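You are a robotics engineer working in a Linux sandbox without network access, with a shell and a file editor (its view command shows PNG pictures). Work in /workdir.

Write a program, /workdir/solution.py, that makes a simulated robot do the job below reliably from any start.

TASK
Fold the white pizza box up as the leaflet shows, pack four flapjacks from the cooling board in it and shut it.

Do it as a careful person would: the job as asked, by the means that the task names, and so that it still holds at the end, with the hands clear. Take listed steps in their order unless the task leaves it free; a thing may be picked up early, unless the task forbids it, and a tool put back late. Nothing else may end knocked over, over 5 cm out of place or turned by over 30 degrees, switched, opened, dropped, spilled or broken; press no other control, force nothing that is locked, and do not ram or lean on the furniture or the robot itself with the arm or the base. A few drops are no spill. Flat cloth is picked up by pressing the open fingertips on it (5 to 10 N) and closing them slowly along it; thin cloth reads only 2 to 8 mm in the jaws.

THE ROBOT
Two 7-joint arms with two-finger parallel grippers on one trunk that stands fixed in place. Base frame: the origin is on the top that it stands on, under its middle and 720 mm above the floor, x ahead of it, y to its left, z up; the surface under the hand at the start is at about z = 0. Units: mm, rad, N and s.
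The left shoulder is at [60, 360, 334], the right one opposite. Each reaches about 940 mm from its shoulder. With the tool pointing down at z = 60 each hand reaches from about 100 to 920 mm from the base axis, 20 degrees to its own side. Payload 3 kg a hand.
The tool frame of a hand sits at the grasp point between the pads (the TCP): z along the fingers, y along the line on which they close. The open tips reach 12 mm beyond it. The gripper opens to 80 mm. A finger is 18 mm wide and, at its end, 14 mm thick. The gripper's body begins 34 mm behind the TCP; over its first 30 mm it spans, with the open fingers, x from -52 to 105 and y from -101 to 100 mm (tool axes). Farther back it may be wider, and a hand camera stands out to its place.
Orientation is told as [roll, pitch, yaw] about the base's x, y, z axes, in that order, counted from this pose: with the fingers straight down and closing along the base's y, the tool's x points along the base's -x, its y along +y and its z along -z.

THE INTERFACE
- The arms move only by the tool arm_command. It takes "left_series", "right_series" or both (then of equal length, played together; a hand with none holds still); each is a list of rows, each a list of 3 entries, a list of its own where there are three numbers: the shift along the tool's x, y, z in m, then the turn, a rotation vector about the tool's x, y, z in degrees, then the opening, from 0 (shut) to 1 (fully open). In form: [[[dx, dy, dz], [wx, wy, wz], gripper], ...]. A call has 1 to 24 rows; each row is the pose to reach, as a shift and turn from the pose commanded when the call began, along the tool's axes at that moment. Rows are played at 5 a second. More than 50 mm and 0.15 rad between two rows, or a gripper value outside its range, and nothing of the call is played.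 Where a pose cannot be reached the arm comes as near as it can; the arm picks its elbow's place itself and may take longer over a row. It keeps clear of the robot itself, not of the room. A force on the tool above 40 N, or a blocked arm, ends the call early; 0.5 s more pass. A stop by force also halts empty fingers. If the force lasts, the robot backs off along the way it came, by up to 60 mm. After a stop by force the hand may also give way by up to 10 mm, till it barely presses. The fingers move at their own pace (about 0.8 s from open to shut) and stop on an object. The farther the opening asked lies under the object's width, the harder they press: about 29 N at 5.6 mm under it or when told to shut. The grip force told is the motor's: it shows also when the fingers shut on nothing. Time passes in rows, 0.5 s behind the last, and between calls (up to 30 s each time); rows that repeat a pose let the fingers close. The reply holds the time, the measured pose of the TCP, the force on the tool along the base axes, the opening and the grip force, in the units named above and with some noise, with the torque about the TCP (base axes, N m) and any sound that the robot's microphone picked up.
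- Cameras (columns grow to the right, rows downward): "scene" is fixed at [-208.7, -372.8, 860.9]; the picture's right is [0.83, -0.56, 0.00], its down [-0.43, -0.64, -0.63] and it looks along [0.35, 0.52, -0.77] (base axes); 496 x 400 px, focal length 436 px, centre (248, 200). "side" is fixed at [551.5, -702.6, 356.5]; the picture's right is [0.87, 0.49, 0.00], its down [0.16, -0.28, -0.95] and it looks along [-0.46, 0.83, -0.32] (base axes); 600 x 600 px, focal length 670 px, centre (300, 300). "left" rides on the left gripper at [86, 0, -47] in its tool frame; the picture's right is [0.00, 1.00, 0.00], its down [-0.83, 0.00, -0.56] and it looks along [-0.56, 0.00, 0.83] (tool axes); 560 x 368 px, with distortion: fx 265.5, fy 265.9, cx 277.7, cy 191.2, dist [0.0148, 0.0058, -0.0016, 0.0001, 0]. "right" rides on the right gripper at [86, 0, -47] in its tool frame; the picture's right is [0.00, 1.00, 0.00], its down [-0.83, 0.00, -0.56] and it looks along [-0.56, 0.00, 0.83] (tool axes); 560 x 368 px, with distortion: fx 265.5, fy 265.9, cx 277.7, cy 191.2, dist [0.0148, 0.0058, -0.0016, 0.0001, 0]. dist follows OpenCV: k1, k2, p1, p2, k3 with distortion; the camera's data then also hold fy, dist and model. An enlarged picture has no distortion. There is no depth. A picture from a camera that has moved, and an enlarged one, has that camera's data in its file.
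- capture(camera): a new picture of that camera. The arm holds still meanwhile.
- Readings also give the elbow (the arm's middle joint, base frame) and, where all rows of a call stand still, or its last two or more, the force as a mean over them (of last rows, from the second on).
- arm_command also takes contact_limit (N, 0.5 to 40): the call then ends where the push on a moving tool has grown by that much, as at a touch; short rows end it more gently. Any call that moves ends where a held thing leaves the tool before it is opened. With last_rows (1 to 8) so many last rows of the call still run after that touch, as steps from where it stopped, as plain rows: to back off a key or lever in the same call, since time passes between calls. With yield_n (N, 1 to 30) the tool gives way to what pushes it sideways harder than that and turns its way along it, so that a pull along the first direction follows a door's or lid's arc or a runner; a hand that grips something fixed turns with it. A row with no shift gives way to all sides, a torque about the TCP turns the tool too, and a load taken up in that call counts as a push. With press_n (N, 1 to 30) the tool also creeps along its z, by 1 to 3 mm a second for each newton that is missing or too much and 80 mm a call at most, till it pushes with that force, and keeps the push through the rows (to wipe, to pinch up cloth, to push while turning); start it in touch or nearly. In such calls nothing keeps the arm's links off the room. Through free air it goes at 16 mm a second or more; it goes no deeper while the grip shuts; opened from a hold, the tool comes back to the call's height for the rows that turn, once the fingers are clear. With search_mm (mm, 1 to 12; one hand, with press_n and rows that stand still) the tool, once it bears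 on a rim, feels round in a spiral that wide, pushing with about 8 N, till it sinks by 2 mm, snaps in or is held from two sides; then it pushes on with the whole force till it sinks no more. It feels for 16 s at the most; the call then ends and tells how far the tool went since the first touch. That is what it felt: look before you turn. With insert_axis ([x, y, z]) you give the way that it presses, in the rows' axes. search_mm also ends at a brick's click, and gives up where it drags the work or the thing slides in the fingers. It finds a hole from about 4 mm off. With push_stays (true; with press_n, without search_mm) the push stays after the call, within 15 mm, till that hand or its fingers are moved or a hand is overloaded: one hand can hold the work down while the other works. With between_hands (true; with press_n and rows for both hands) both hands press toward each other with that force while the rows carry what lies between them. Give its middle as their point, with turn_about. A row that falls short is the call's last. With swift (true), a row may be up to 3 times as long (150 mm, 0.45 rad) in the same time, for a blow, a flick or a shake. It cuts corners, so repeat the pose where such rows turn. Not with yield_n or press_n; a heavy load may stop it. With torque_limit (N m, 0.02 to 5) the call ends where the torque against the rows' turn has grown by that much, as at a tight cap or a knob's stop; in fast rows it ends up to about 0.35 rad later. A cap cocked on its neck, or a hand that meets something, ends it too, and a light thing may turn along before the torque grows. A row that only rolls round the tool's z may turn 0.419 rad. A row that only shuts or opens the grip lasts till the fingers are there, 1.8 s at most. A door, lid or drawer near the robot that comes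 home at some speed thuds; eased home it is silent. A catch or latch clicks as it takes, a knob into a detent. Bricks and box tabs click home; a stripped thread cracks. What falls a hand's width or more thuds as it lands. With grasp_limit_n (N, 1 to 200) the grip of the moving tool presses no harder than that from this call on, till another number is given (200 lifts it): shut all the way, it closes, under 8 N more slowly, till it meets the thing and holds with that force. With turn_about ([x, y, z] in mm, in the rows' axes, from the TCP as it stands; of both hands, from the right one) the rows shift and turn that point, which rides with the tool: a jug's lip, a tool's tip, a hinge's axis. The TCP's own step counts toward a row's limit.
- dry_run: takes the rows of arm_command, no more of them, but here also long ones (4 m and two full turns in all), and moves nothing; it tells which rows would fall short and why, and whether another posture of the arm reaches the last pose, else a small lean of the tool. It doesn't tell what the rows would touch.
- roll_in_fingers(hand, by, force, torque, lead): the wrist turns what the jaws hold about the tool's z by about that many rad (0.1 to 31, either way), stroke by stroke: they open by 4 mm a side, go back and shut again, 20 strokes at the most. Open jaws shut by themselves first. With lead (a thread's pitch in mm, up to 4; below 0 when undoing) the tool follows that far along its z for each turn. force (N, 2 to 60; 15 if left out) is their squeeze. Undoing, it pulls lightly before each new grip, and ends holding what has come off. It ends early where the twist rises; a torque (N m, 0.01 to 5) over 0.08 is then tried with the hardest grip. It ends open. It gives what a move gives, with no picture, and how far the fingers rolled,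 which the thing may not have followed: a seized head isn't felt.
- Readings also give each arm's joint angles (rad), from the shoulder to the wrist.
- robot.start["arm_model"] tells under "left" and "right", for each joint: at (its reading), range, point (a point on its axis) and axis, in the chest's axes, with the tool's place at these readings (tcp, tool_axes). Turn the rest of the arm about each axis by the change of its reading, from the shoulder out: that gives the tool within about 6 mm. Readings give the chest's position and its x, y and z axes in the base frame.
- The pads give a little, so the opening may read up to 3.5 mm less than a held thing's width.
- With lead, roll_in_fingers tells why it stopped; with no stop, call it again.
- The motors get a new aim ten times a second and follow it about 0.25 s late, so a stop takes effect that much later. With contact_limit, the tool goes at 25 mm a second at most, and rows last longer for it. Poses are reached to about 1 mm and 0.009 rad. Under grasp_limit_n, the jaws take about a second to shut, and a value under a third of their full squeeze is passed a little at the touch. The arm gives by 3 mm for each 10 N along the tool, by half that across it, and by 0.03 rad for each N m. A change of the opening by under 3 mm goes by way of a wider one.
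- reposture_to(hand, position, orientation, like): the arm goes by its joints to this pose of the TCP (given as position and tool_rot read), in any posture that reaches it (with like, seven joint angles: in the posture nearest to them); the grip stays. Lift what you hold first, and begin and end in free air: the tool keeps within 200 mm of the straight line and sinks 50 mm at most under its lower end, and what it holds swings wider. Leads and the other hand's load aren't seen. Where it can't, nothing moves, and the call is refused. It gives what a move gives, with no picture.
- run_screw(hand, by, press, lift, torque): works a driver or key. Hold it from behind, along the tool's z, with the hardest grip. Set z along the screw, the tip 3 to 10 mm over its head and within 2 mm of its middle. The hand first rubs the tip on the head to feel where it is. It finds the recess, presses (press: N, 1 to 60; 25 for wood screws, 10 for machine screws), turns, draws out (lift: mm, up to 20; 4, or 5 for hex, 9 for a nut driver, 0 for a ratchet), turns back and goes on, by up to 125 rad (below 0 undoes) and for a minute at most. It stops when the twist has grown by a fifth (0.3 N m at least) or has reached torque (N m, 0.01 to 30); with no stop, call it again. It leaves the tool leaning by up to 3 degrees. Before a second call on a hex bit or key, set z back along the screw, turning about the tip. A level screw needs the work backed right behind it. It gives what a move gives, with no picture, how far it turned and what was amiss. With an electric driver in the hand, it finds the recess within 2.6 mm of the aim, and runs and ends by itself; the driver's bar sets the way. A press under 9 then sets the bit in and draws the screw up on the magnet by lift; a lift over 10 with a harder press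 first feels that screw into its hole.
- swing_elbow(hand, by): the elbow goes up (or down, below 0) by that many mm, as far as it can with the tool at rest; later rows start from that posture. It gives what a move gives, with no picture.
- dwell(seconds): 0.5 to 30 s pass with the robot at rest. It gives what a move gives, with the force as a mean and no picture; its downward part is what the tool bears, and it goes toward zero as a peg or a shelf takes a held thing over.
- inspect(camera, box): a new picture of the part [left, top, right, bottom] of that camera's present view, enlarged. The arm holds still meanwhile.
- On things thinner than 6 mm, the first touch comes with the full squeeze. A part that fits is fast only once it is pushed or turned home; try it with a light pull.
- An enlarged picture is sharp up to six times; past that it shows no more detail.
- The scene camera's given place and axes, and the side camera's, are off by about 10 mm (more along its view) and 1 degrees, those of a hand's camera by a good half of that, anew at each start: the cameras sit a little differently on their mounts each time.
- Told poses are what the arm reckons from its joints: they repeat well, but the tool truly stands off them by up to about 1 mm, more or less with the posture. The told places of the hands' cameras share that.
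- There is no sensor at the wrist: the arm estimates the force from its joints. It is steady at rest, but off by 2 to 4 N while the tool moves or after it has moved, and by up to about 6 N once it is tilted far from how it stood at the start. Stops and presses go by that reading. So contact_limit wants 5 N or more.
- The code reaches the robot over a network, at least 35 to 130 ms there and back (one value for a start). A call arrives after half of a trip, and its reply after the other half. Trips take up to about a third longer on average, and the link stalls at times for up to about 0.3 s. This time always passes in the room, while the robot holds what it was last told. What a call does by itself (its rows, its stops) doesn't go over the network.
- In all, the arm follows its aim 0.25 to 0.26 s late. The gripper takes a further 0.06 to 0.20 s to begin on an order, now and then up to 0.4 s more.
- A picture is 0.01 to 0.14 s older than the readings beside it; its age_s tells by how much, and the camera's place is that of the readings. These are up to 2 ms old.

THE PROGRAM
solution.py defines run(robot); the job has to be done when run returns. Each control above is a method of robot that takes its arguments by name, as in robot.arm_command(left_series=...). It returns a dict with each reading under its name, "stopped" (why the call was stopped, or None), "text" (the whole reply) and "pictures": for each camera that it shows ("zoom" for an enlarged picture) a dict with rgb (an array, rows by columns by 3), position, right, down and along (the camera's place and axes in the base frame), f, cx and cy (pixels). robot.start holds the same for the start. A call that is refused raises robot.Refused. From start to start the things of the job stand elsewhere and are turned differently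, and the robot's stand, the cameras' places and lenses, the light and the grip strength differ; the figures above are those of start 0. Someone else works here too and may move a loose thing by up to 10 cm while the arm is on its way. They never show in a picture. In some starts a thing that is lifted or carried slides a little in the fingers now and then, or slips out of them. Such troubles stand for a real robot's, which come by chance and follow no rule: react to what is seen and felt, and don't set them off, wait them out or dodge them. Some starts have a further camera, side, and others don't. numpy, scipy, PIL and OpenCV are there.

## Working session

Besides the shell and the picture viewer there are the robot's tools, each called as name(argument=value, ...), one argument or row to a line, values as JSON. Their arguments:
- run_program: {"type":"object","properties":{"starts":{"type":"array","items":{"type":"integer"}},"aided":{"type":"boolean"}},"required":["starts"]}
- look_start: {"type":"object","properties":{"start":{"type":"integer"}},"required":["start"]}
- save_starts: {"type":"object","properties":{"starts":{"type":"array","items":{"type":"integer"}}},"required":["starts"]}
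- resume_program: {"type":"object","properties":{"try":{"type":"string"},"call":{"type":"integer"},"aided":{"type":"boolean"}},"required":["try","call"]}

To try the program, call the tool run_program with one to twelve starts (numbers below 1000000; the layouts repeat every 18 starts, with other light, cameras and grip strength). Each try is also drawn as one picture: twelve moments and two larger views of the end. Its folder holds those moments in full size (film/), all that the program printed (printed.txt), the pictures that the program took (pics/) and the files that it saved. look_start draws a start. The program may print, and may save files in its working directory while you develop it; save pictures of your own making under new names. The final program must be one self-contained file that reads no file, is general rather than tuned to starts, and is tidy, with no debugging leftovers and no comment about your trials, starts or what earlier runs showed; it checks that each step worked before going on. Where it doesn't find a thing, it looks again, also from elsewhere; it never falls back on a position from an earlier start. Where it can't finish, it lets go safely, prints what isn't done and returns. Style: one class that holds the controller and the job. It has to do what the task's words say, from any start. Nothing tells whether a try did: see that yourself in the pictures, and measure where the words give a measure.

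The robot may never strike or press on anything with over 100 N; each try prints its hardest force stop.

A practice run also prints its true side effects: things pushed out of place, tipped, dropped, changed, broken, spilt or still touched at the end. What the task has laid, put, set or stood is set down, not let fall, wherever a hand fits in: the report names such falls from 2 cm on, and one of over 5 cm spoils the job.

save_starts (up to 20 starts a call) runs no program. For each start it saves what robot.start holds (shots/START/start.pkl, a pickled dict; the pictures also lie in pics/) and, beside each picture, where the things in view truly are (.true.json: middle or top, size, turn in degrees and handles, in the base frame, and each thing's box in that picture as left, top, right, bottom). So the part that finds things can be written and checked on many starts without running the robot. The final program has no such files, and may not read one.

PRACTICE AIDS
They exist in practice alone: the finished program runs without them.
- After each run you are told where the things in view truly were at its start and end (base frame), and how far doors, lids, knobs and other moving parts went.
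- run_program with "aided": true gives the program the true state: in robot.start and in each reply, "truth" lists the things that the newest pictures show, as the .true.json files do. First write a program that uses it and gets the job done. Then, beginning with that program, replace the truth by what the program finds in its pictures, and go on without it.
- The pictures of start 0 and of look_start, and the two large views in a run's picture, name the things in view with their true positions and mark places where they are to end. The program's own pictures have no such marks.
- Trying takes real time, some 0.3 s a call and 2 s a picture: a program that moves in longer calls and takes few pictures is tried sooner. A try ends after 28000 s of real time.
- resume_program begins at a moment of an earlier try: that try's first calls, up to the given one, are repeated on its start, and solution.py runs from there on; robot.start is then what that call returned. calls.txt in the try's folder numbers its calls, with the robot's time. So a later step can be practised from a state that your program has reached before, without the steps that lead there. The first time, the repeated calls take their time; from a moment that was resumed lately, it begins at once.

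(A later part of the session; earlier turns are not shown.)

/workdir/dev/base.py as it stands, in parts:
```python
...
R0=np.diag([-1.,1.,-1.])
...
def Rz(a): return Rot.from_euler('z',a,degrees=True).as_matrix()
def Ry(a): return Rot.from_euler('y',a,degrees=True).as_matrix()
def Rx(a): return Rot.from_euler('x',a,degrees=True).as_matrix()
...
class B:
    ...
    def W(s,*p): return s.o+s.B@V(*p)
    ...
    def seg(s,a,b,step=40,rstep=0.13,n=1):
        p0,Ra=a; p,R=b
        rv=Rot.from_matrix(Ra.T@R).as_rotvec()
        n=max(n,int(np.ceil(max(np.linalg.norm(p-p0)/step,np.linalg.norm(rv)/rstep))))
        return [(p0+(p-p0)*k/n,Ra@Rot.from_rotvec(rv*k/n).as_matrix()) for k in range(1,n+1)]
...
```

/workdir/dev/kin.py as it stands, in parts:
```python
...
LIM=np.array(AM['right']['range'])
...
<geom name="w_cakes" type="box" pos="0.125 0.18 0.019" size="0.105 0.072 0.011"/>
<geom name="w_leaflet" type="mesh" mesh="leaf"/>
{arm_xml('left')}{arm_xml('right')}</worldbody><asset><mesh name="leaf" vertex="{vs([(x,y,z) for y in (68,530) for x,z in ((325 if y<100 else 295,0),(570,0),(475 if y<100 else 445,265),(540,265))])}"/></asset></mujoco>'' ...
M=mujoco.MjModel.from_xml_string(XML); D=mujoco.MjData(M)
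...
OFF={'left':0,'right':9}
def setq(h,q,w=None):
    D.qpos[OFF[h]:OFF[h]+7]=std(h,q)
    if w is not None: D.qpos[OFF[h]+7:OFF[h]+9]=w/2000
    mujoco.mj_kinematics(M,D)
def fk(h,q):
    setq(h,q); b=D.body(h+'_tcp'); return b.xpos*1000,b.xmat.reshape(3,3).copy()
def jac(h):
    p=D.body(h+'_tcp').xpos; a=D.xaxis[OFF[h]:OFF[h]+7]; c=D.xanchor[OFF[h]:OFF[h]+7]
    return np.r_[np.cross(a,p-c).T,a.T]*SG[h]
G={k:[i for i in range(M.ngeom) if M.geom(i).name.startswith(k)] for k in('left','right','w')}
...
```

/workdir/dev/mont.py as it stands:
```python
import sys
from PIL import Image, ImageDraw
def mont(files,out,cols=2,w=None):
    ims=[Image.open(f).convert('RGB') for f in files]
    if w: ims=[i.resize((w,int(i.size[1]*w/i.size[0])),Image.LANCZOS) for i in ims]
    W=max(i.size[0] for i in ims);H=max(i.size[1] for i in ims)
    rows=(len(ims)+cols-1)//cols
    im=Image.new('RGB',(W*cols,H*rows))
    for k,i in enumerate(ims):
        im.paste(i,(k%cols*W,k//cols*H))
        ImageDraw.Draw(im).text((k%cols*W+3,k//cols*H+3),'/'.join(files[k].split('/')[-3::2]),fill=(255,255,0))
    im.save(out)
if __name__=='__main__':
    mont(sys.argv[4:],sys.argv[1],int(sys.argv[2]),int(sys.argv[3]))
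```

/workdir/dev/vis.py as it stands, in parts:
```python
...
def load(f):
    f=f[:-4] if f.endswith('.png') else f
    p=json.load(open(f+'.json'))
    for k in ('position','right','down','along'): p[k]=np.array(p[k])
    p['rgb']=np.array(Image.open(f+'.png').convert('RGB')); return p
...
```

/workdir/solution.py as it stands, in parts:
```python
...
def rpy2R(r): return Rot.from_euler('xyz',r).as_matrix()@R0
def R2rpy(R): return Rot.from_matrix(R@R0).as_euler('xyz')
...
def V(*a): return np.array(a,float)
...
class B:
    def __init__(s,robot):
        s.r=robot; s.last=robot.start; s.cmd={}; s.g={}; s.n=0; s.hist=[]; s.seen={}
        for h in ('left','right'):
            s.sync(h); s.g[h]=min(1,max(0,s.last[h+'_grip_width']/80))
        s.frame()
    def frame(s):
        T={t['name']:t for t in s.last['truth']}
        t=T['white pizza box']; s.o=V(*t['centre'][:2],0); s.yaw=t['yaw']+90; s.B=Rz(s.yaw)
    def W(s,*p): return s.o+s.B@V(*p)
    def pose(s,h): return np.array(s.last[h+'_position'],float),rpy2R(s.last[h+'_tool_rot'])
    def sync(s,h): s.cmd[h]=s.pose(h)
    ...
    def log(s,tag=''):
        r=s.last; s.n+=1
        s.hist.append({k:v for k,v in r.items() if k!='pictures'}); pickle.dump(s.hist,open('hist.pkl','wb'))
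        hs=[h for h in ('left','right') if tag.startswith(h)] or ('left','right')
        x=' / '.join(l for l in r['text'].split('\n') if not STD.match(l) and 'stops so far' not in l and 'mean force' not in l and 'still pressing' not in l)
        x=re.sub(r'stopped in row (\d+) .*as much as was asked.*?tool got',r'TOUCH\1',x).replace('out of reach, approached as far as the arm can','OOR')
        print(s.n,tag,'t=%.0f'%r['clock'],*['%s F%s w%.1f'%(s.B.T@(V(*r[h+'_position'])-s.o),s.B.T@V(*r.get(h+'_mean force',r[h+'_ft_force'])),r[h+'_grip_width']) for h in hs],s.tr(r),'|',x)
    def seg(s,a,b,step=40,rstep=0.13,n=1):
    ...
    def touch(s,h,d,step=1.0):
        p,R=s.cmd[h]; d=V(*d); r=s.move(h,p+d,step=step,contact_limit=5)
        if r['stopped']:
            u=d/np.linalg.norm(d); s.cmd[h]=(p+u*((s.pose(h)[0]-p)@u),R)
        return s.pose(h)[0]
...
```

View /tmp/a.png

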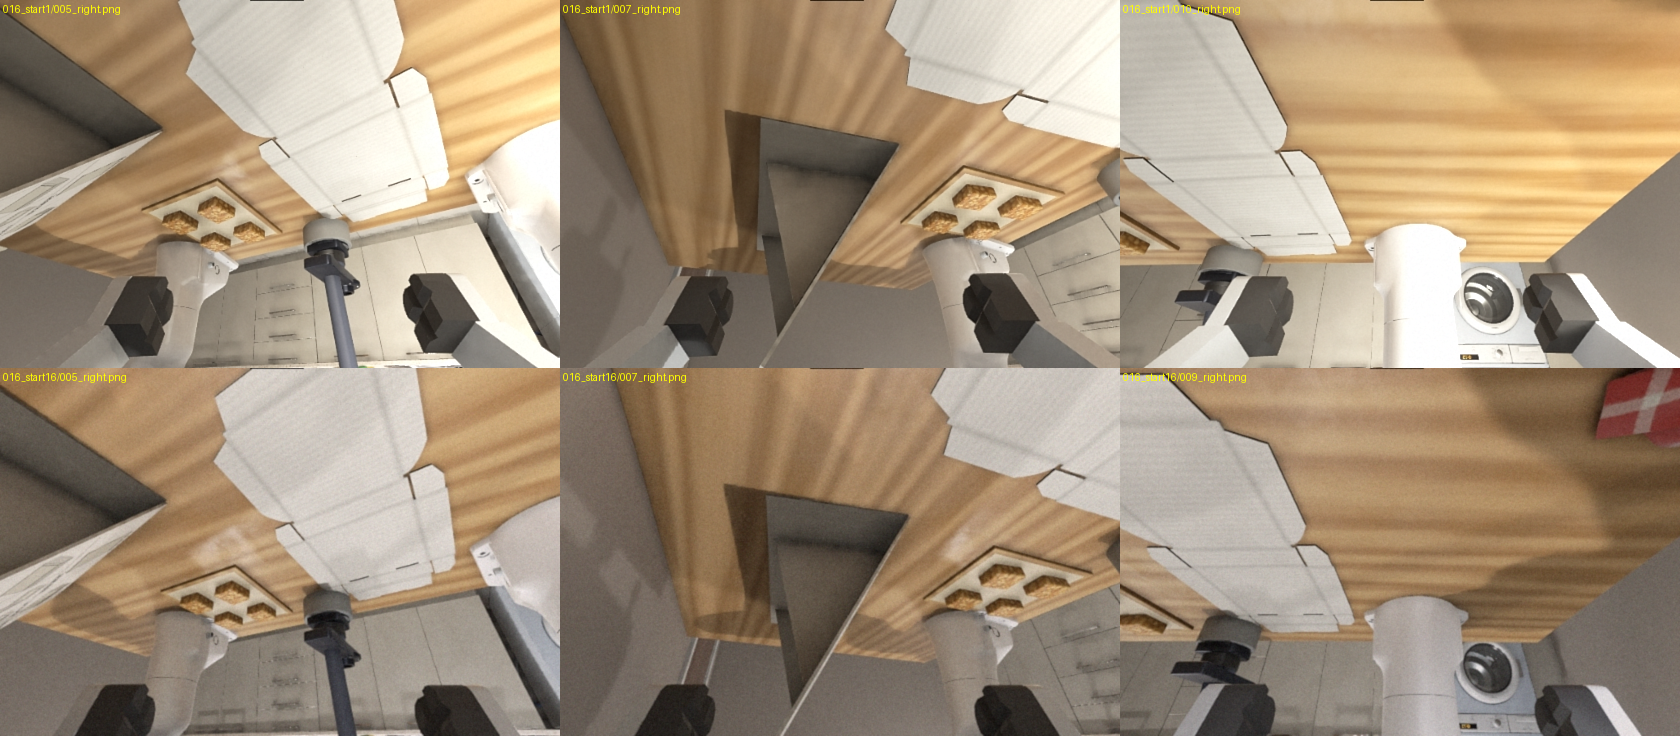

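```bash
cd /workdir; python3 dev/mont.py /tmp/a.png 3 0 shots/{16,17,1,4,15,3}/pics/000_right.png
```

```text
(no output)
```

View /tmp/a.png

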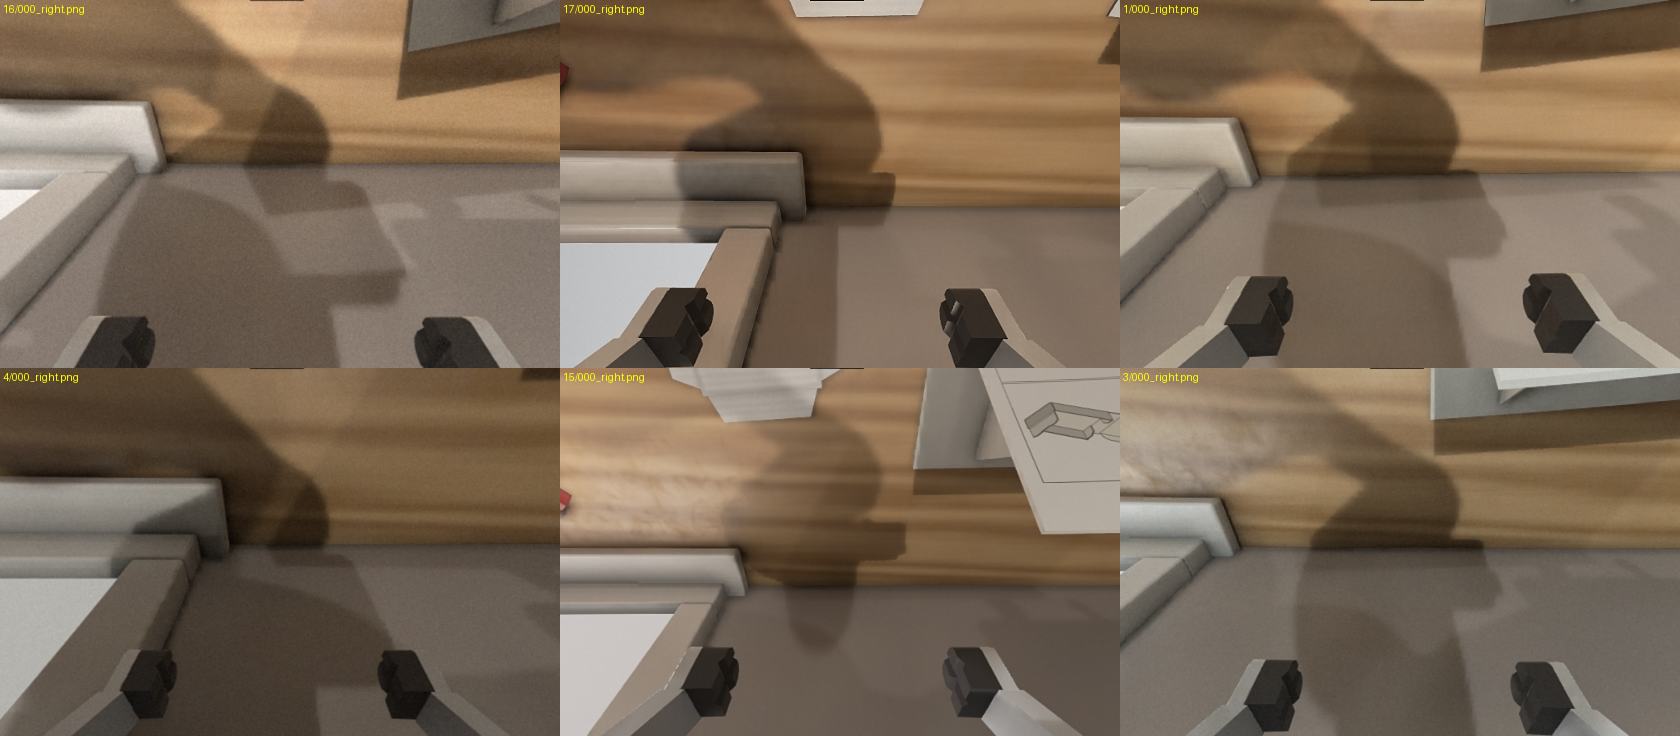

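```bash
cd /workdir/dev; python3 - <<'E'
from vis import *
np.set_printoptions(precision=0,suppress=True)
def ray(p,u,v): return p['along']+p['right']*(u-p['cx'])/p['f']+p['down']*(v-p['cy'])/p['fy']
for s,wall,back,front in ((16,(280,163),(163,171),(150,103)),(17,(330,207),(245,218),(241,153)),(1,(200,175),(135,186),(118,119)),(4,(330,177),(228,190),(221,112)),(15,(250,218),(186,228),(179,182)),(3,(200,180),(119,186),(101,131))):
    p=load(f'../shots/{s}/pics/000_right.png'); o=p['position']
    d=ray(p,*wall); W=o-d*o[2]/d[2]
    d=ray(p,*back); Bk=o+d*(W[0]-o[0])/d[0]
    d=ray(p,*front); F=o+d*(Bk[2]-o[2])/d[2]
    print(s,W,Bk,F)
E
```

```text
16 [698. -32.   0.] [ 698. -197.   23.] [ 604. -190.   23.]
17 [749. -76.   0.] [ 749. -196.   24.] [ 652. -194.   24.]
1 [ 742. -106.    0.] [ 742. -188.   29.] [ 649. -180.   29.]
4 [750. -62.   0.] [ 750. -187.   30.] [ 658. -184.   30.]
15 [749. -74.   0.] [ 749. -186.   28.] [ 652. -178.   28.]
3 [704. -56.   0.] [ 704. -182.   18.] [ 611. -176.   18.]
```

```bash
cd /workdir/dev; cat >> kin.py <<'E'
def ik(h,q,p,R,it=30,W=np.ones(7)):
    q=np.array(q,float)
    for k in range(it):
        a,A=fk(h,q); e=np.r_[(p-a)/1000,Rot.from_matrix(R@A.T).as_rotvec()]
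        if np.abs(e).max()<2e-5: break
        J=jac(h)*W
        for _ in range(3):
            d=W*(J.T@np.linalg.solve(J@J.T+1e-5*np.eye(6),e)); d*=min(1,.3/np.abs(d).max())
            bad=(q+d<LIM[:,0])|(q+d>LIM[:,1])
            if not bad.any(): break
            J[:,bad]=0
        q=np.clip(q+d,LIM[:,0],LIM[:,1])
    return q,np.linalg.norm(e[:3])*1000+np.linalg.norm(e[3:])*200
E
python3 - <<'E'
from kin import *
np.set_printoptions(precision=2)
H=pickle.load(open('../runs/013_start7/hist.pkl','rb'))+pickle.load(open('../runs/015_start7/hist.pkl','rb'))[:12]
def test(H,h,W):
  q=np.array(H[0][h+'_joint angles'])
  for a,b in zip(H,H[1:]):
    q=np.array(a[h+'_joint angles']); q1=np.array(b[h+'_joint angles'])
    if np.abs(q-q1).max()<.15: continue
    for p,R in B.seg(None,fk(h,q),fk(h,q1),10,.03): q,e=ik(h,q,p,R,W=W)
    print(q,q1)
test(H,'left',np.ones(7))
test(pickle.load(open('../runs/016_start1/hist.pkl','rb')),'right',np.ones(7))
E
```

```text
[ 0.08 -0.16  1.04  2.72  0.26  0.54 -0.53] [ 0.1  -0.15  1.02  2.72  0.25  0.53 -0.52]
[ 0.41  0.47  0.49  2.56 -0.91  0.28  0.34] [ 0.41  0.47  0.49  2.56 -0.91  0.28  0.34]
[ 1.32  0.52 -0.46  2.55 -1.12 -0.43  0.67] [ 1.29  0.52 -0.43  2.55 -1.09 -0.41  0.64]
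[ 0.4   0.47  0.51  2.54 -0.9   0.29  0.33] [ 0.43  0.46  0.48  2.55 -0.86  0.27  0.3 ]
[ 1.33  0.53 -0.47  2.55 -1.09 -0.44  0.65] [ 1.32  0.52 -0.46  2.56 -1.08 -0.43  0.64]
[ 0.4   0.47  0.51  2.55 -0.91  0.28  0.34] [ 0.43  0.46  0.48  2.55 -0.88  0.27  0.31]
[ 1.28  0.53 -0.42  2.51 -1.13 -0.4   0.69] [ 1.26  0.52 -0.39  2.52 -1.11 -0.39  0.67]
[ 0.64 -0.24 -0.09  2.53 -0.02  0.85 -1.  ] [ 0.63 -0.24 -0.07  2.53 -0.02  0.85 -1.  ]
[ 0.76 -0.14 -0.31  2.4   0.28  1.09 -2.32] [ 0.75 -0.14 -0.29  2.4   0.29  1.09 -2.33]
[ 0.76  0.08 -0.27  2.19  0.48  0.88 -1.74] [ 0.75  0.08 -0.26  2.19  0.48  0.88 -1.74]
[ 0.54 -0.14 -0.47  2.54 -0.04  1.07 -3.04] [ 0.6  -0.14 -0.53  2.54 -0.05  1.07 -3.03]
```

```bash
mkdir -p /workdir/dev/parts; cd /workdir/dev; cat > parts/10_head.py <<'E'
"""Fold a pizza box from its blank, pack four flapjacks in it and shut it.

Box frame: the origin is on the table under the middle of the box's floor,
u points to the lid, v to the left and z up. Lengths are in mm, angles in degrees.
"""
import cv2
import numpy as np
from scipy.optimize import least_squares
from scipy.spatial.transform import Rotation

OTHER = {"left": "right", "right": "left"}
SIDE = {"left": 1, "right": -1}
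DOWN = np.diag([-1.0, 1.0, -1.0])

# A fingertip: half its width, its thickness, and its reach beyond the TCP.
TIP_X, TIP_Y, TIP_Z = 8.8, 13.3, 12.0

# The card.
CARD = 3.0
WALL = 38.0
SIDE_V = 76.0
END_U = 81.5
EAR_U = 78.5
LID = 153.0
WING_V = 72.0
TUCK = 29.0

# Where both arms reach all round the blank.
WORK_PLACE = (305.0, -115.0)


class Trouble(Exception):
    """A step could not be done."""


def vec(*values):
    return np.array(values, float)


def cos(angle):
    return np.cos(np.radians(angle))


def sin(angle):
    return np.sin(np.radians(angle))


def rot(axis, angle):
    return Rotation.from_euler(axis, angle, degrees=True).as_matrix()


def tool(yaw, lean=0.0, roll=0.0):
    """Axes of a hand that points down; it leans toward its camera, which is at -u for yaw 0."""
    return rot("z", yaw) @ rot("y", -lean) @ rot("x", roll) @ DOWN


E
cat > parts/20_motion.py <<'E'
class PizzaBoxJob:
    def __init__(self, robot):
        self.robot = robot
        self.now = robot.start
        self.aim = {hand: self.pose(hand) for hand in SIDE}
        self.jaw = {hand: min(80.0, self.now[hand + "_grip_width"]) for hand in SIDE}
        self.rows = []
        self.set_box(*WORK_PLACE, 0.0)

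    # ---- moving ----

    def set_box(self, x, y, yaw):
        self.origin, self.yaw, self.axes = vec(x, y, 0), yaw, rot("z", yaw)

    def pose(self, hand):
        turn = Rotation.from_euler("xyz", self.now[hand + "_tool_rot"]).as_matrix()
        return vec(*self.now[hand + "_position"]), turn @ DOWN

    def place(self, hand):
        """The measured TCP in the box frame."""
        return self.axes.T @ (self.pose(hand)[0] - self.origin)

    def force(self, hand):
        """The force on the tool in the box frame."""
        return self.axes.T @ vec(*self.now.get(hand + "_mean force", self.now[hand + "_ft_force"]))

    def to_base(self, hand, point=None, axes=None, jaw=None, speed=200.0, rest=0):
        """Queue a straight move to a pose in the base frame, and `rest` rows of standing there."""
        start, start_axes, start_jaw = self.rows[-1] if self.rows else (*self.aim[hand], self.jaw[hand])
        shift = np.zeros(3) if point is None else vec(*point) - start
        turn = np.zeros(3) if axes is None else Rotation.from_matrix(start_axes.T @ axes).as_rotvec()
        opening = 0.0 if jaw is None else jaw - start_jaw
        count = max(1, int(np.ceil(max(np.linalg.norm(shift) * 5 / speed, np.linalg.norm(turn) / 0.145))))
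        for row in range(1, count + rest + 1):
            part = min(1.0, row / count)
            self.rows.append((start + part * shift, start_axes @ Rotation.from_rotvec(part * turn).as_matrix(),
                              start_jaw + part * opening))

    def to(self, hand, point=None, axes=None, **how):
        """Queue a straight move to a pose in the box frame."""
        self.to_base(hand, None if point is None else self.origin + self.axes @ vec(*point),
                     None if axes is None else self.axes @ axes, **how)

    def by(self, hand, shift, **how):
        """Queue a shift along the box's axes."""
        start = self.rows[-1][0] if self.rows else self.aim[hand][0]
        self.to_base(hand, start + self.axes @ vec(*shift), **how)

    def play(self, hand, may_stop=False, **options):
        """Play the queued rows; tell whether they ran to their end."""
        rows, self.rows = self.rows, []
        for first in range(0, len(rows), 24):
            part = rows[first:first + 24]
            start, start_axes = self.aim[hand]
            series = [[(start_axes.T @ (point - start) / 1000).tolist(),
                       Rotation.from_matrix(start_axes.T @ axes).as_rotvec(degrees=True).tolist(),
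                       float(np.clip(jaw / 80, 0, 1))] for point, axes, jaw in part]
            self.now = self.robot.arm_command(**{hand + "_series": series}, **options)
            self.aim[hand], self.jaw[hand] = part[-1][:2], part[-1][2]
            short = bool(self.now["stopped"]) or "out of reach" in self.now["text"]
            if short or "press_n" in options:
                self.aim[hand] = self.pose(hand)
            if short and may_stop:
                return False
            if short:
                raise Trouble(f"the {hand} hand was held up: {self.now['stopped'] or 'out of reach'}")
        return True

    def settle(self, hand, tries=2):
        """Play the queued rows, which end in free air, and take out what error is left."""
        point, axes, _ = self.rows[-1]
        self.play(hand)
        for _ in range(tries):
            at, at_axes = self.pose(hand)
            if np.abs(at - point).max() < 0.4 and Rotation.from_matrix(at_axes.T @ axes).magnitude() < 0.01:
                break
            self.aim[hand] = at, at_axes
            self.to_base(hand, point, axes, rest=1)
            self.play(hand)

    def posture(self, hand, point, axes, like):
        """Go by the joints to a pose in the box frame, in the arm posture nearest to `like`."""
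        point, axes = self.origin + self.axes @ vec(*point), self.axes @ axes
        self.now = self.robot.reposture_to(hand=hand, position=point.tolist(), like=list(like),
                                           orientation=Rotation.from_matrix(axes @ DOWN).as_euler("xyz").tolist())
        self.aim[hand] = self.pose(hand) if self.now["stopped"] else (point, axes)
        if self.now["stopped"]:
            raise Trouble(f"the {hand} arm was held up: {self.now['stopped']}")

    def touch(self, hand, shift, speed=4.0, limit=5.0):
        """Feel along `shift`; give the place of the TCP at the touch, or None."""
        start, axes = self.aim[hand]
        self.by(hand, shift, speed=speed)
        if self.play(hand, may_stop=True, contact_limit=limit):
            return None
        way = self.axes @ vec(*shift) / np.linalg.norm(shift)
        self.aim[hand] = start + way * ((self.pose(hand)[0] - start) @ way), axes
        return self.place(hand)

E
cat > harness.py <<'E'


# ================= dev harness =================
import pickle, re, sys, traceback
np.set_printoptions(precision=1,suppress=True,linewidth=200)
STD=re.compile(r'^(clock|(left|right)_(position|tool_rot|ft_force|torque|grip_width|grip_force|joint angles|elbow):|chest|(left|right) joints allow)')
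class Spy:
    def __init__(s,robot): s.r=robot; s.start=robot.start; s.Refused=robot.Refused; s.n=0; s.hist=[]; s.seen={}; s.job=None; s.last=robot.start; s.quiet=False
    def tr(s,r):
        o=[]
        for t in r.get('truth') or []:
            if t['name']=='white pizza box':
                x=np.array([*t['centre'],t['yaw']+90,t['tilt']])
                if np.abs(s.seen.get('box',x+9)-x).max()>1.1: o.append('BOX(%d,%d,%d y%d t%d)'%tuple(x)); s.seen['box']=x
            elif 'now' in t and 'pizza' in t['name']:
                k=''.join(w[0] for w in t['name'][16:].split())
                if abs(s.seen.get(k,0)-t['now'])>0.9: o.append('%s=%.0f'%(k,t['now'])); s.seen[k]=t['now']
        return ' '.join(sorted(o))
    def __getattr__(s,name):
        def call(**kw):
            r=getattr(s.r,name)(**kw); s.n+=1; j=s.job
            if 'truth' in r: s.last=r
            f=sys._getframe(1)
            while f.f_code.co_name in('play','settle','touch','posture','wait','look'): f=f.f_back
            s.hist.append({k:v for k,v in r.items() if k!='pictures'})
            if s.quiet: return r
            hs=[h for h in SIDE if h+'_series' in kw or kw.get('hand')==h or name=='dwell']
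            x=' / '.join(l for l in r['text'].split('\n') if not STD.match(l) and 'stops so far' not in l and 'mean force' not in l and 'still pressing' not in l) if hs else ''
            x=re.sub(r'stopped in row (\d+) .*as much as was asked.*?tool got',r'TOUCH\1',x).replace('out of reach, approached as far as the arm can','OOR')
            print(s.n,f.f_code.co_name[:11],'' if name=='arm_command' else name[:4],'t%.0f'%r.get('clock',0),*['%s%s F%s w%.1f'%(h[0].upper(),j.axes.T@(vec(*r[h+'_position'])-j.origin),(j.axes.T@vec(*r.get(h+'_mean force',r[h+'_ft_force']))).round().astype(int),r[h+'_grip_width']) for h in hs],s.tr(r),x)
            return r
        return call
class Dev(PizzaBoxJob):
    def __init__(s,robot):
        spy=Spy(robot); spy.job=s; super().__init__(spy)
    def true_box(s):
        T={t['name']:t for t in s.robot.last['truth']}; t=T['white pizza box']; yaw=t['yaw']+90
        ys=[np.degrees(np.arctan2(u['axis'][1],u['axis'][0])) for n,u in T.items() if n[16:] in('back wall','lid','lid flap','left side','right side','front wall')]
        if ys: yaw+=np.mean([(y-yaw+45)%90-45 for y in ys])
        return t['centre'][0],t['centre'][1],yaw
    def frame(s): s.set_box(*s.true_box())
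    def snap(s,cam,p=None,r=150):
        if p is None: return s.robot.capture(camera=cam)
        c=CAMS[cam]; d=s.origin+s.axes@vec(*p)-c['position']; z=d@c['along']; u=c['cx']+c['f']*(d@c['right'])/z; v=c['cy']+c['f']*(d@c['down'])/z; k=c['f']*r/z
        return s.robot.inspect(camera=cam,box=[int(max(0,u-k)),int(max(0,v-k)),int(min(2*c['cx'],u+k)),int(min(2*c['cy'],v+k))])
CAMS={'scene':dict(position=vec(-208.7,-372.8,860.9),right=vec(.83,-.56,0),down=vec(-.43,-.64,-.63),along=vec(.35,.52,-.77),f=436,cx=248,cy=200),
      'side':dict(position=vec(551.5,-702.6,356.5),right=vec(.87,.49,0),down=vec(.16,-.28,-.95),along=vec(-.46,.83,-.32),f=670,cx=300,cy=300)}
def run(robot):
    j=Dev(robot)
    try: test(j)
    except Exception: traceback.print_exc(limit=-2,file=sys.stdout)
    pickle.dump(j.robot.hist,open('hist.pkl','wb'))
    print(' '*3000)
E
cat > mk.sh <<'E'
#!/bin/bash
# build a dev solution: parts + harness + test from stdin
cd /workdir; cat dev/parts/*.py dev/harness.py - > solution.py; python3 -m py_compile solution.py
E
chmod +x mk.sh
cat > fake.py <<'E'
"""kinematic dry run of solution.py: clearances and joint margins per call"""
import sys; sys.path.insert(0,'/workdir/dev'); sys.path.insert(0,'/workdir')
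from kin import *
import kin
def nm(i): return M.geom(i).name
def skipw(a,b): return (b=='w_table' and a[-2:] in('l0','t1','t2','f1','f2','l1')) or a[-2:] in ('l0','l1','l2') or (b in('w_cakes','w_board') and a[-2:] in('t1','t2','f1','f2'))
def md(A,Bq,skip=None):
    best=(99,'','')
    for i in A:
        for j in Bq:
            if np.linalg.norm(D.geom_xpos[i]-D.geom_xpos[j])-M.geom_rbound[i]-M.geom_rbound[j]>best[0]/1000: continue
            if skip and skip(NM[i],NM[j]): continue
            d=mujoco.mj_geomDistance(M,D,i,j,0.1,None)*1000
            if d<best[0] and d!=0: best=(round(d),NM[i],NM[j])
    return best
NM=[nm(i) for i in range(M.ngeom)]
def clear(h):
    return md(G['left'],G['right']),md(G[h],G['w'],skipw)
class Fake:
    Refused=ValueError
    def __init__(s,start=0,box=None,verbose=True):
        d=pickle.load(open(f'/workdir/shots/{start}/start.pkl','rb'))
        s.q={h:np.array(d[h+'_joint angles']) for h in OFF}; s.w={h:80 for h in OFF}; s.cmd={h:fk(h,s.q[h]) for h in OFF}; s.t=0; s.box=box; s.verbose=verbose; s.log=[]
        s.start=s.reply()
    def reply(s,stopped=None):
        r={'stopped':stopped,'text':'','clock':s.t,'truth':[{'name':'white pizza box','centre':[*s.box[:2],2],'yaw':s.box[2]-90,'tilt':0}]}
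        for h in OFF:
            p,R=s.cmd[h]; r[h+'_position']=p; r[h+'_tool_rot']=R2rpy(R); r[h+'_grip_width']=s.w[h]; r[h+'_ft_force']=[0,0,0]; r[h+'_joint angles']=s.q[h]
        return r
    def begin(s): s.a=(99,'',''); s.b=(99,'',''); s.m=(9,0); s.e=0
    def check(s,h):
        for k in OFF: setq(k,s.q[k],s.w[k])
        a,b=clear(h); s.a=min(s.a,a); s.b=min(s.b,b)
        m=np.minimum(s.q[h]-LIM[:,0],LIM[:,1]-s.q[h]); s.m=min(s.m,(round(m.min(),2),m.argmin()+1))
    def end(s,h,kind):
        f=sys._getframe(3)
        while f.f_code.co_name in('play','settle','touch','posture','wait','look'): f=f.f_back
        s.log.append((f.f_code.co_name,h,s.a,s.b,s.m,s.e))
        bad=s.a[0]<15 or s.b[0]<10 or s.m[0]<.1 or s.e>.5
        if s.verbose and (bad or s.verbose>1): print('%4.0f'%s.t,f.f_code.co_name[:12],f.f_lineno,h[0],kind,'arms',*s.a,'| world',*s.b,'| j%d %.2f'%s.m[::-1],'ERR %.0f'%s.e if s.e>.5 else '',np.array2string(s.q[h],precision=2))
    def arm_command(s,left_series=None,right_series=None,**kw):
        h='left' if left_series else 'right'; p0,Ra=s.cmd[h]; s.begin()
        rows=left_series or right_series
        if 'contact_limit' in kw: rows=rows[:max(1,len(rows)//2)]
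        for d,w,g in rows:
            p,R=p0+Ra@V(*d)*1000,Ra@Rot.from_rotvec(w,degrees=True).as_matrix()
            for P in B.seg(None,s.cmd[h],(p,R),15,.05): s.q[h],e=ik(h,s.q[h],*P)
            s.cmd[h]=(p,R); s.w[h]=g*80; s.e=max(s.e,e); s.check(h); s.t+=.2
        s.t+=.6; s.end(h,'')
        return s.reply('touch' if 'contact_limit' in kw else None)
    def reposture_to(s,hand,position,orientation,like):
        s.begin(); s.cmd[hand]=(V(*position),rpy2R(orientation)); q0=s.q[hand]; q,s.e=ik(hand,like,*s.cmd[hand],it=100)
        for k in np.linspace(0,1,15): s.q[hand]=q0+(q-q0)*k; s.check(hand)
        s.t+=3; s.end(hand,'POST'); return s.reply()
    def dwell(s,seconds): s.t+=seconds; return s.reply()
    def capture(s,**k): return s.reply()
    inspect=capture
if __name__=='__main__':
    import solution as S
    a=[float(x) for x in sys.argv[1:]]+[1,0,0,0,0][len(sys.argv)-1:]
    f=Fake(int(a[1]),(S.WORK_PLACE[0]+a[2],S.WORK_PLACE[1]+a[3],a[4]),int(a[0])); j=S.Dev(f); j.robot.quiet=True; j.fake=True; j.felt=lambda *a,**k:True
    S.test(j); print('time',round(f.t))
E
python3 - <<'E'
import re
s=open('/workdir/dev/kin.py').read()
s=s.replace('''<geom name="w_leaflet"''','''<geom name="w_sill" type="box" pos="0.65 -0.48 0.012" size="0.05 0.3 0.014"/><geom name="w_frame" type="box" pos="0.7 -0.5 0.4" size="0.04 0.3 0.4"/><geom name="w_wall" type="box" pos="0.75 0 0.5" size="0.05 0.8 0.5"/>
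<geom name="w_leaflet"''')
open('/workdir/dev/kin.py','w').write(s)
E
python3 - <<'E'
import sys; sys.path.insert(0,'/workdir/dev')
from vis import *
np.set_printoptions(precision=0,suppress=True)
# leaflet top right corner, start 15: intersect with the leaflet's right edge plane
p=load('/workdir/shots/15/pics/000_right.png'); o=p['position']
def ray(p,u,v): return p['along']+p['right']*(u-p['cx'])/p['f']+p['down']*(v-p['cy'])/p['fy']
d=ray(p,482,164); print(o+d*(81-o[1])/d[1], 'centre 434, front 341, back 534')
d=ray(p,354,100); print(o-d*o[2]/d[2])
E
```

```text
[492.  81. 263.] centre 434, front 341, back 534
[533.  85.   0.]
```

```bash
cd /workdir/dev; cat > scan.py <<'E'
from fake import *
np.set_printoptions(precision=2)
O=V(305,-115,0)
def T(yaw,lean=0,roll=0): return Rz(yaw)@Ry(-lean)@Rx(roll)@R0
SH={'left':V(60,360),'right':V(60,-360)}
def family(h,p,R):
    m=1 if h=='right' else -1
    az=np.arctan2(p[1]-SH[h][1],p[0]-60)*m; out=[]
    yaw=np.arctan2(-R[1,0],-R[0,0])
    if h=='right' and yaw<-1.0: yaw+=2*np.pi
    if h=='left' and yaw>2.4: yaw-=2*np.pi
    for q3 in np.arange(-1.4,1.41,.2):
        best=None
        for q5,q6 in((0,.5),(1.2,.4),(-1.2,.4),(2.2,.4),(-2.2,.4),(0,-.2),(1,-.2),(-1,-.2)):
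            q=np.array([az-q3,.4,q3,2.5,q5,q6,az-m*yaw-q5]); W=np.ones(7); W[2]=0
            q,e=ik(h,np.clip(q,LIM[:,0],LIM[:,1]),p,R,60,W)
            if e<.3 and not any(np.abs(q-o).max()<.05 for o in out): out.append(q)
    return out
def follow(h,q,path):
    Q=[q]
    for a,b in zip(path,path[1:]):
        for k,P in enumerate(B.seg(None,a,b,15,.05)):
            q,e=ik(h,q,*P)
            if e>.5: return None
            if k%3==2: Q.append(q)
        Q.append(q)
    return Q
def marg(Q): Q=np.array(Q); return np.minimum(Q-LIM[:,0],LIM[:,1]-Q).min()
def options(h,path,w):
    path=[(O+V(*p),R) for p,R in path]; out=[]
    for q in family(h,*path[0]):
        Q=follow(h,q,path)
        if Q is None or marg(Q)<.08: continue
        c=(99,)
        for x in Q: setq(h,x,w); c=min(c,md(G[h],G['w'],skipw))
        out.append((Q,marg(Q),c))
    return out
def scan(h,path,hold,w=0,wh=64,n=3):
    o='left' if h=='right' else 'right'
    A=options(h,path,w); Bo=options(o,hold,wh); res=[]
    for Q,m,c in A:
        for Qh,mh,ch in Bo:
            setq(o,Qh[-1],wh); d=(99,)
            for x in Q: setq(h,x,w); d=min(d,md(G['left'],G['right']))
            sc=min(d[0],60)+min(c[0],40)+min(ch[0],40)+100*min(m,.4)+100*min(mh,.4)-5*abs(Q[0][4])-5*abs(Qh[0][4])
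            res.append((sc,d,c,ch,m,mh,Q[0],Qh[0]))
    res.sort(key=lambda r:-r[0]); print(h,len(A),len(Bo))
    for r in res[:n]: print('  ',*r[1],'|',*r[2],'|',*r[3],'| m %.2f %.2f'%r[4:6],r[6].round(1).tolist(),r[7].round(1).tolist())
E
time python3 - <<'E'
from scan import *
for lw,lh in((0,20),(10,15),(15,15)):
    print('lean',lw,lh)
    scan('left',[((-30,130,80),T(-90)),((-30,130,13),T(-90)),((-30,100,38),T(-90)),((-30,68,30),T(-90,lw))],[((0,-55,80),T(90,lh)),((0,-55,16),T(90,lh))])
    scan('right',[((20,-130,80),T(90)),((20,-130,13),T(90)),((20,-100,38),T(90)),((20,-68,30),T(90,lw))],[((0,45,80),T(-90,lh)),((0,45,16),T(-90,lh))])
E
```

```text
lean 0 20
left 15 21
   37 left_bbox right_bbox | 27 left_hand w_leaflet | 30 right_cam w_table | m 0.40 0.35 [2.2, 0.4, -1.0, 2.6, 0.8, 0.4, -1.1] [-0.4, 0.3, 0.6, 2.7, -2.2, -0.2, 0.8]
   37 left_bbox right_bbox | 27 left_hand w_leaflet | 30 right_cam w_table | m 0.37 0.35 [1.9, 0.3, -0.8, 2.7, 0.6, 0.3, -1.0] [-0.4, 0.3, 0.6, 2.7, -2.2, -0.2, 0.8]
   37 left_bbox right_bbox | 27 left_hand w_leaflet | 30 right_cam w_table | m 0.34 0.35 [1.0, 0.2, -0.0, 2.7, -0.0, 0.3, -0.6] [-0.4, 0.3, 0.6, 2.7, -2.2, -0.2, 0.8]
right 0 18
lean 10 15
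left 15 20
   41 left_bbox right_bbox | 27 left_hand w_leaflet | 44 right_hand w_table | m 0.40 0.31 [2.2, 0.4, -1.0, 2.6, 0.8, 0.4, -1.1] [0.1, 0.3, 0.2, 2.6, -2.3, -0.3, 1.0]
   41 left_bbox right_bbox | 27 left_hand w_leaflet | 44 right_hand w_table | m 0.37 0.31 [1.9, 0.3, -0.8, 2.7, 0.6, 0.3, -1.0] [0.1, 0.3, 0.2, 2.6, -2.3, -0.3, 1.0]
   41 left_bbox right_bbox | 27 left_hand w_leaflet | 44 right_hand w_table | m 0.34 0.31 [1.0, 0.2, -0.0, 2.7, -0.0, 0.3, -0.6] [0.1, 0.3, 0.2, 2.6, -2.3, -0.3, 1.0]
right 0 15
lean 15 15
left 15 20
   46 left_bbox right_bbox | 27 left_hand w_leaflet | 44 right_hand w_table | m 0.40 0.31 [2.2, 0.4, -1.0, 2.6, 0.8, 0.4, -1.1] [0.1, 0.3, 0.2, 2.6, -2.3, -0.3, 1.0]
   46 left_bbox right_bbox | 27 left_hand w_leaflet | 44 right_hand w_table | m 0.37 0.31 [1.9, 0.3, -0.8, 2.7, 0.6, 0.3, -1.0] [0.1, 0.3, 0.2, 2.6, -2.3, -0.3, 1.0]
   46 left_bbox right_bbox | 27 left_hand w_leaflet | 44 right_hand w_table | m 0.34 0.31 [1.0, 0.2, -0.0, 2.7, -0.0, 0.3, -0.6] [0.1, 0.3, 0.2, 2.6, -2.3, -0.3, 1.0]
right 0 15
real	0m17.896s
user	0m17.615s
sys	0m0.124s
```

```bash
cd /workdir/dev; python3 - <<'E'
from scan import *
for p in ((20,-130,80),(20,-130,13),(50,-130,13)):
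    print(p)
    for q in family('right',O+V(*p),T(90))[::2]: print('  ',q,round(marg([q]),2))
E
```

```text
(20, -130, 80)
   [ 1.57 -0.16 -1.4   3.01 -0.78  0.22 -0.64] 0.03
   [-0.6  -0.11  1.2   3.03  0.6   0.19 -1.56] 0.01
(20, -130, 13)
   [ 1.87  0.69 -1.    2.8   1.7   0.57 -2.3 ] 0.23
   [ 0.99  0.55 -0.8   2.71 -1.64 -0.38  0.34] 0.19
   [ 0.77  0.47 -0.6   2.68 -1.82 -0.27  0.47] 0.31
   [ 0.6   0.46 -0.4   2.58 -2.23 -0.22  0.91] 0.36
   [ 0.94  0.35 -0.2   2.79  1.52  0.07 -2.35] 0.24
   [ 0.41  0.3  -0.    2.98  0.   -0.14 -1.16] 0.06
   [ 0.1   0.34 -0.    2.8  -1.47  0.   -0.  ] 0.24
   [ 0.5   0.34  0.2   2.82  1.36 -0.07 -2.24] 0.22
   [-0.34  0.38  0.4   2.79 -1.56  0.14  0.03] 0.25
   [-0.56  0.42  0.6   2.79 -1.6   0.23  0.03] 0.24
   [-0.79  0.51  0.8   2.8  -1.64  0.36  0.02] 0.24
   [-1.05  0.69  1.    2.8  -1.7   0.57 -0.02] 0.23
(50, -130, 13)
   [ 1.78  0.72 -1.    2.74  1.63  0.59 -2.3 ] 0.3
   [ 0.97  0.61 -0.8   2.57 -1.81 -0.44  0.53] 0.14
   [ 0.77  0.54 -0.6   2.52 -2.06 -0.33  0.75] 0.24
   [ 0.61  0.51 -0.4   2.45 -2.39 -0.28  1.1 ] 0.29
   [ 0.37  0.31 -0.    2.91 -0.   -0.08 -1.2 ] 0.13
   [ 0.12  0.34 -0.    2.8  -1.09 -0.   -0.36] 0.24
   [-0.33  0.39  0.4   2.75 -1.38  0.15 -0.15] 0.29
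   [-0.56  0.44  0.6   2.74 -1.46  0.25 -0.11] 0.3
   [-0.79  0.54  0.8   2.74 -1.54  0.38 -0.1 ] 0.3
   [-1.04  0.72  1.    2.74 -1.63  0.59 -0.1 ] 0.3
```

```bash
cd /workdir/dev; sed -i 's/O=V(305,-115,0)/O=V(320,-108,0)/' scan.py; sed -i 's/WORK_PLACE = (305.0, -115.0)/WORK_PLACE = (320.0, -108.0)/' parts/10_head.py; sed -i 's/-5\*abs(Q\[0\]\[4\])-5\*abs(Qh\[0\]\[4\])/-5*abs(Q[0][4])-5*abs(Qh[0][4])-10*abs(Q[0][2])-10*abs(Qh[0][2])/' scan.py; time python3 - <<'E'
from scan import *
for lw,lh in ((10,15),(15,5)):
    print('lean',lw,lh)
    scan('left',[((-30,130,60),T(-90)),((-30,130,13),T(-90)),((-30,100,38),T(-90)),((-30,68,30),T(-90,lw))],[((10,-55,70),T(90,lh)),((10,-55,16),T(90,lh))],n=2)
    scan('right',[((50,-130,60),T(90)),((50,-130,13),T(90)),((50,-100,38),T(90)),((50,-68,30),T(90,lw))],[((10,45,70),T(-90,lh)),((10,45,16),T(-90,lh))],n=2)
print('back ears')
scan('right',[((115,-105,70),T(180)),((115,-105,35),T(180)),((65,-50,35),T(180)),((115,-50,70),T(180)),((115,60,70),T(180)),((115,60,35),T(180)),((65,10,35),T(180))],[((-50,0,70),T(0,15)),((-50,0,16),T(0,15))])
print('front ears')
scan('left',[((-115,105,70),T(0)),((-115,105,35),T(0)),((-65,50,35),T(0)),((-115,50,70),T(0)),((-115,-105,70),T(0)),((-115,-105,35),T(0)),((-65,-50,35),T(0)),((-175,0,70),T(0)),((-175,0,13),T(0))],[((55,0,70),T(180,15)),((55,0,16),T(180,15))])
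print('roll')
scan('left',[((-150,0,70),T(-90)),((-150,0,20),T(-90)),((-70,0,70),T(-90)),((-70,0,25),T(-90))],[((55,0,70),T(180,15)),((55,0,16),T(180,15))])
E
```

```text
lean 10 15
left 13 21
   41 left_bbox right_bbox | 18 left_hand w_leaflet | 38 right_cam w_table | m 0.36 0.27 [1.0, 0.2, -0.0, 2.7, 0.0, 0.2, -0.6] [0.3, 0.3, -0.0, 2.6, -2.2, -0.3, 0.9]
   41 left_bbox right_bbox | 18 left_hand w_leaflet | 38 right_cam w_table | m 0.36 0.30 [1.0, 0.2, -0.0, 2.7, 0.0, 0.2, -0.6] [0.1, 0.3, 0.2, 2.5, -2.4, -0.3, 1.1]
right 13 15
   31 left_bbox right_bbox | 55 right_bbox w_table | 15 left_cam w_leaflet | m 0.13 0.60 [0.4, 0.1, -0.0, 2.9, 0.0, 0.1, -1.2] [1.1, 0.4, -0.0, 2.4, 0.9, 0.2, -1.3]
   31 left_bbox right_bbox | 55 right_bbox w_table | 15 left_cam w_leaflet | m 0.13 0.52 [0.4, 0.1, -0.0, 2.9, 0.0, 0.1, -1.2] [0.6, 0.4, 0.4, 2.5, 0.1, 0.1, -0.8]
lean 15 5
left 13 16
   46 left_bbox right_bbox | 18 left_hand w_leaflet | 60 right_bbox w_table | m 0.36 0.19 [1.0, 0.2, -0.0, 2.7, 0.0, 0.2, -0.6] [0.8, 0.4, -0.4, 2.4, -2.5, -0.4, 1.5]
   46 left_bbox right_bbox | 18 left_hand w_leaflet | 60 right_bbox w_table | m 0.39 0.19 [1.7, 0.3, -0.6, 2.6, 0.6, 0.3, -1.0] [0.8, 0.4, -0.4, 2.4, -2.5, -0.4, 1.5]
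right 13 15
   27 left_bbox right_bbox | 52 right_cam w_table | 29 left_cam w_leaflet | m 0.13 0.61 [0.4, 0.1, -0.0, 2.9, 0.0, 0.1, -1.2] [1.0, 0.4, -0.0, 2.4, 0.2, 0.3, -0.7]
   27 left_bbox right_bbox | 47 right_hand w_table | 29 left_cam w_leaflet | m 0.13 0.61 [0.1, 0.1, 0.2, 2.9, -0.2, 0.1, -1.1] [1.0, 0.4, -0.0, 2.4, 0.2, 0.3, -0.7]
back ears
right 12 7
   12 left_l6b right_l5c | 15 right_hand w_leaflet | 38 left_cam w_table | m 0.43 0.54 [-1.0, 0.7, 1.2, 2.6, -1.2, 0.7, -1.9] [1.6, 0.4, -0.4, 2.4, -0.3, 0.3, 1.5]
   12 left_l6b right_l5c | 15 right_hand w_leaflet | 38 left_cam w_table | m 0.43 0.64 [-1.0, 0.7, 1.2, 2.6, -1.2, 0.7, -1.9] [1.8, 0.5, -0.6, 2.4, 0.0, 0.3, 1.3]
   1 left_l6b right_l5c | 15 right_hand w_leaflet | 38 left_cam w_table | m 0.41 0.64 [-0.8, 0.4, 1.0, 2.6, -0.9, 0.4, -2.1] [1.8, 0.5, -0.6, 2.4, 0.0, 0.3, 1.3]
front ears
left 10 15
   -25 left_l6b right_l5c | 24 left_cam w_bracket | 38 right_cam w_table | m 0.30 0.54 [1.4, 0.2, -0.2, 2.7, 0.1, 0.2, 1.1] [-0.7, 0.8, 1.2, 2.5, -0.9, 0.8, -1.9]
   -26 left_l6c right_l5c | 19 left_l5a w_pole | 44 right_hand w_table | m 0.32 0.48 [1.9, 0.2, -0.6, 2.7, 0.5, 0.3, 0.8] [-0.2, 0.3, 0.8, 2.6, -0.2, 0.6, -2.4]
   -27 left_l5c right_l5c | 19 left_l5a w_pole | 38 right_cam w_table | m 0.32 0.47 [1.9, 0.2, -0.6, 2.7, 0.5, 0.3, 0.8] [-0.0, 0.3, 0.6, 2.6, -0.0, 0.6, -2.5]
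roll
left 14 15
   -23 left_nub right_l5c | 45 left_hand w_bracket | 38 right_cam w_table | m 0.58 0.48 [1.3, 0.3, -0.0, 2.5, -0.0, 0.4, -0.2] [0.4, 0.2, 0.2, 2.6, 0.2, 0.6, -2.7]
   -23 left_nub right_l5c | 45 left_hand w_bracket | 38 right_cam w_table | m 0.59 0.48 [1.6, 0.3, -0.2, 2.4, 0.2, 0.4, -0.4] [0.6, 0.2, -0.0, 2.6, 0.3, 0.6, -2.8]
   -26 left_l5c right_l5c | 45 left_hand w_bracket | 38 right_cam w_table | m 0.58 0.48 [1.3, 0.3, -0.0, 2.5, -0.0, 0.4, -0.2] [0.6, 0.2, -0.0, 2.6, 0.3, 0.6, -2.8]
real	0m27.935s
user	0m27.505s
sys	0m0.048s
```

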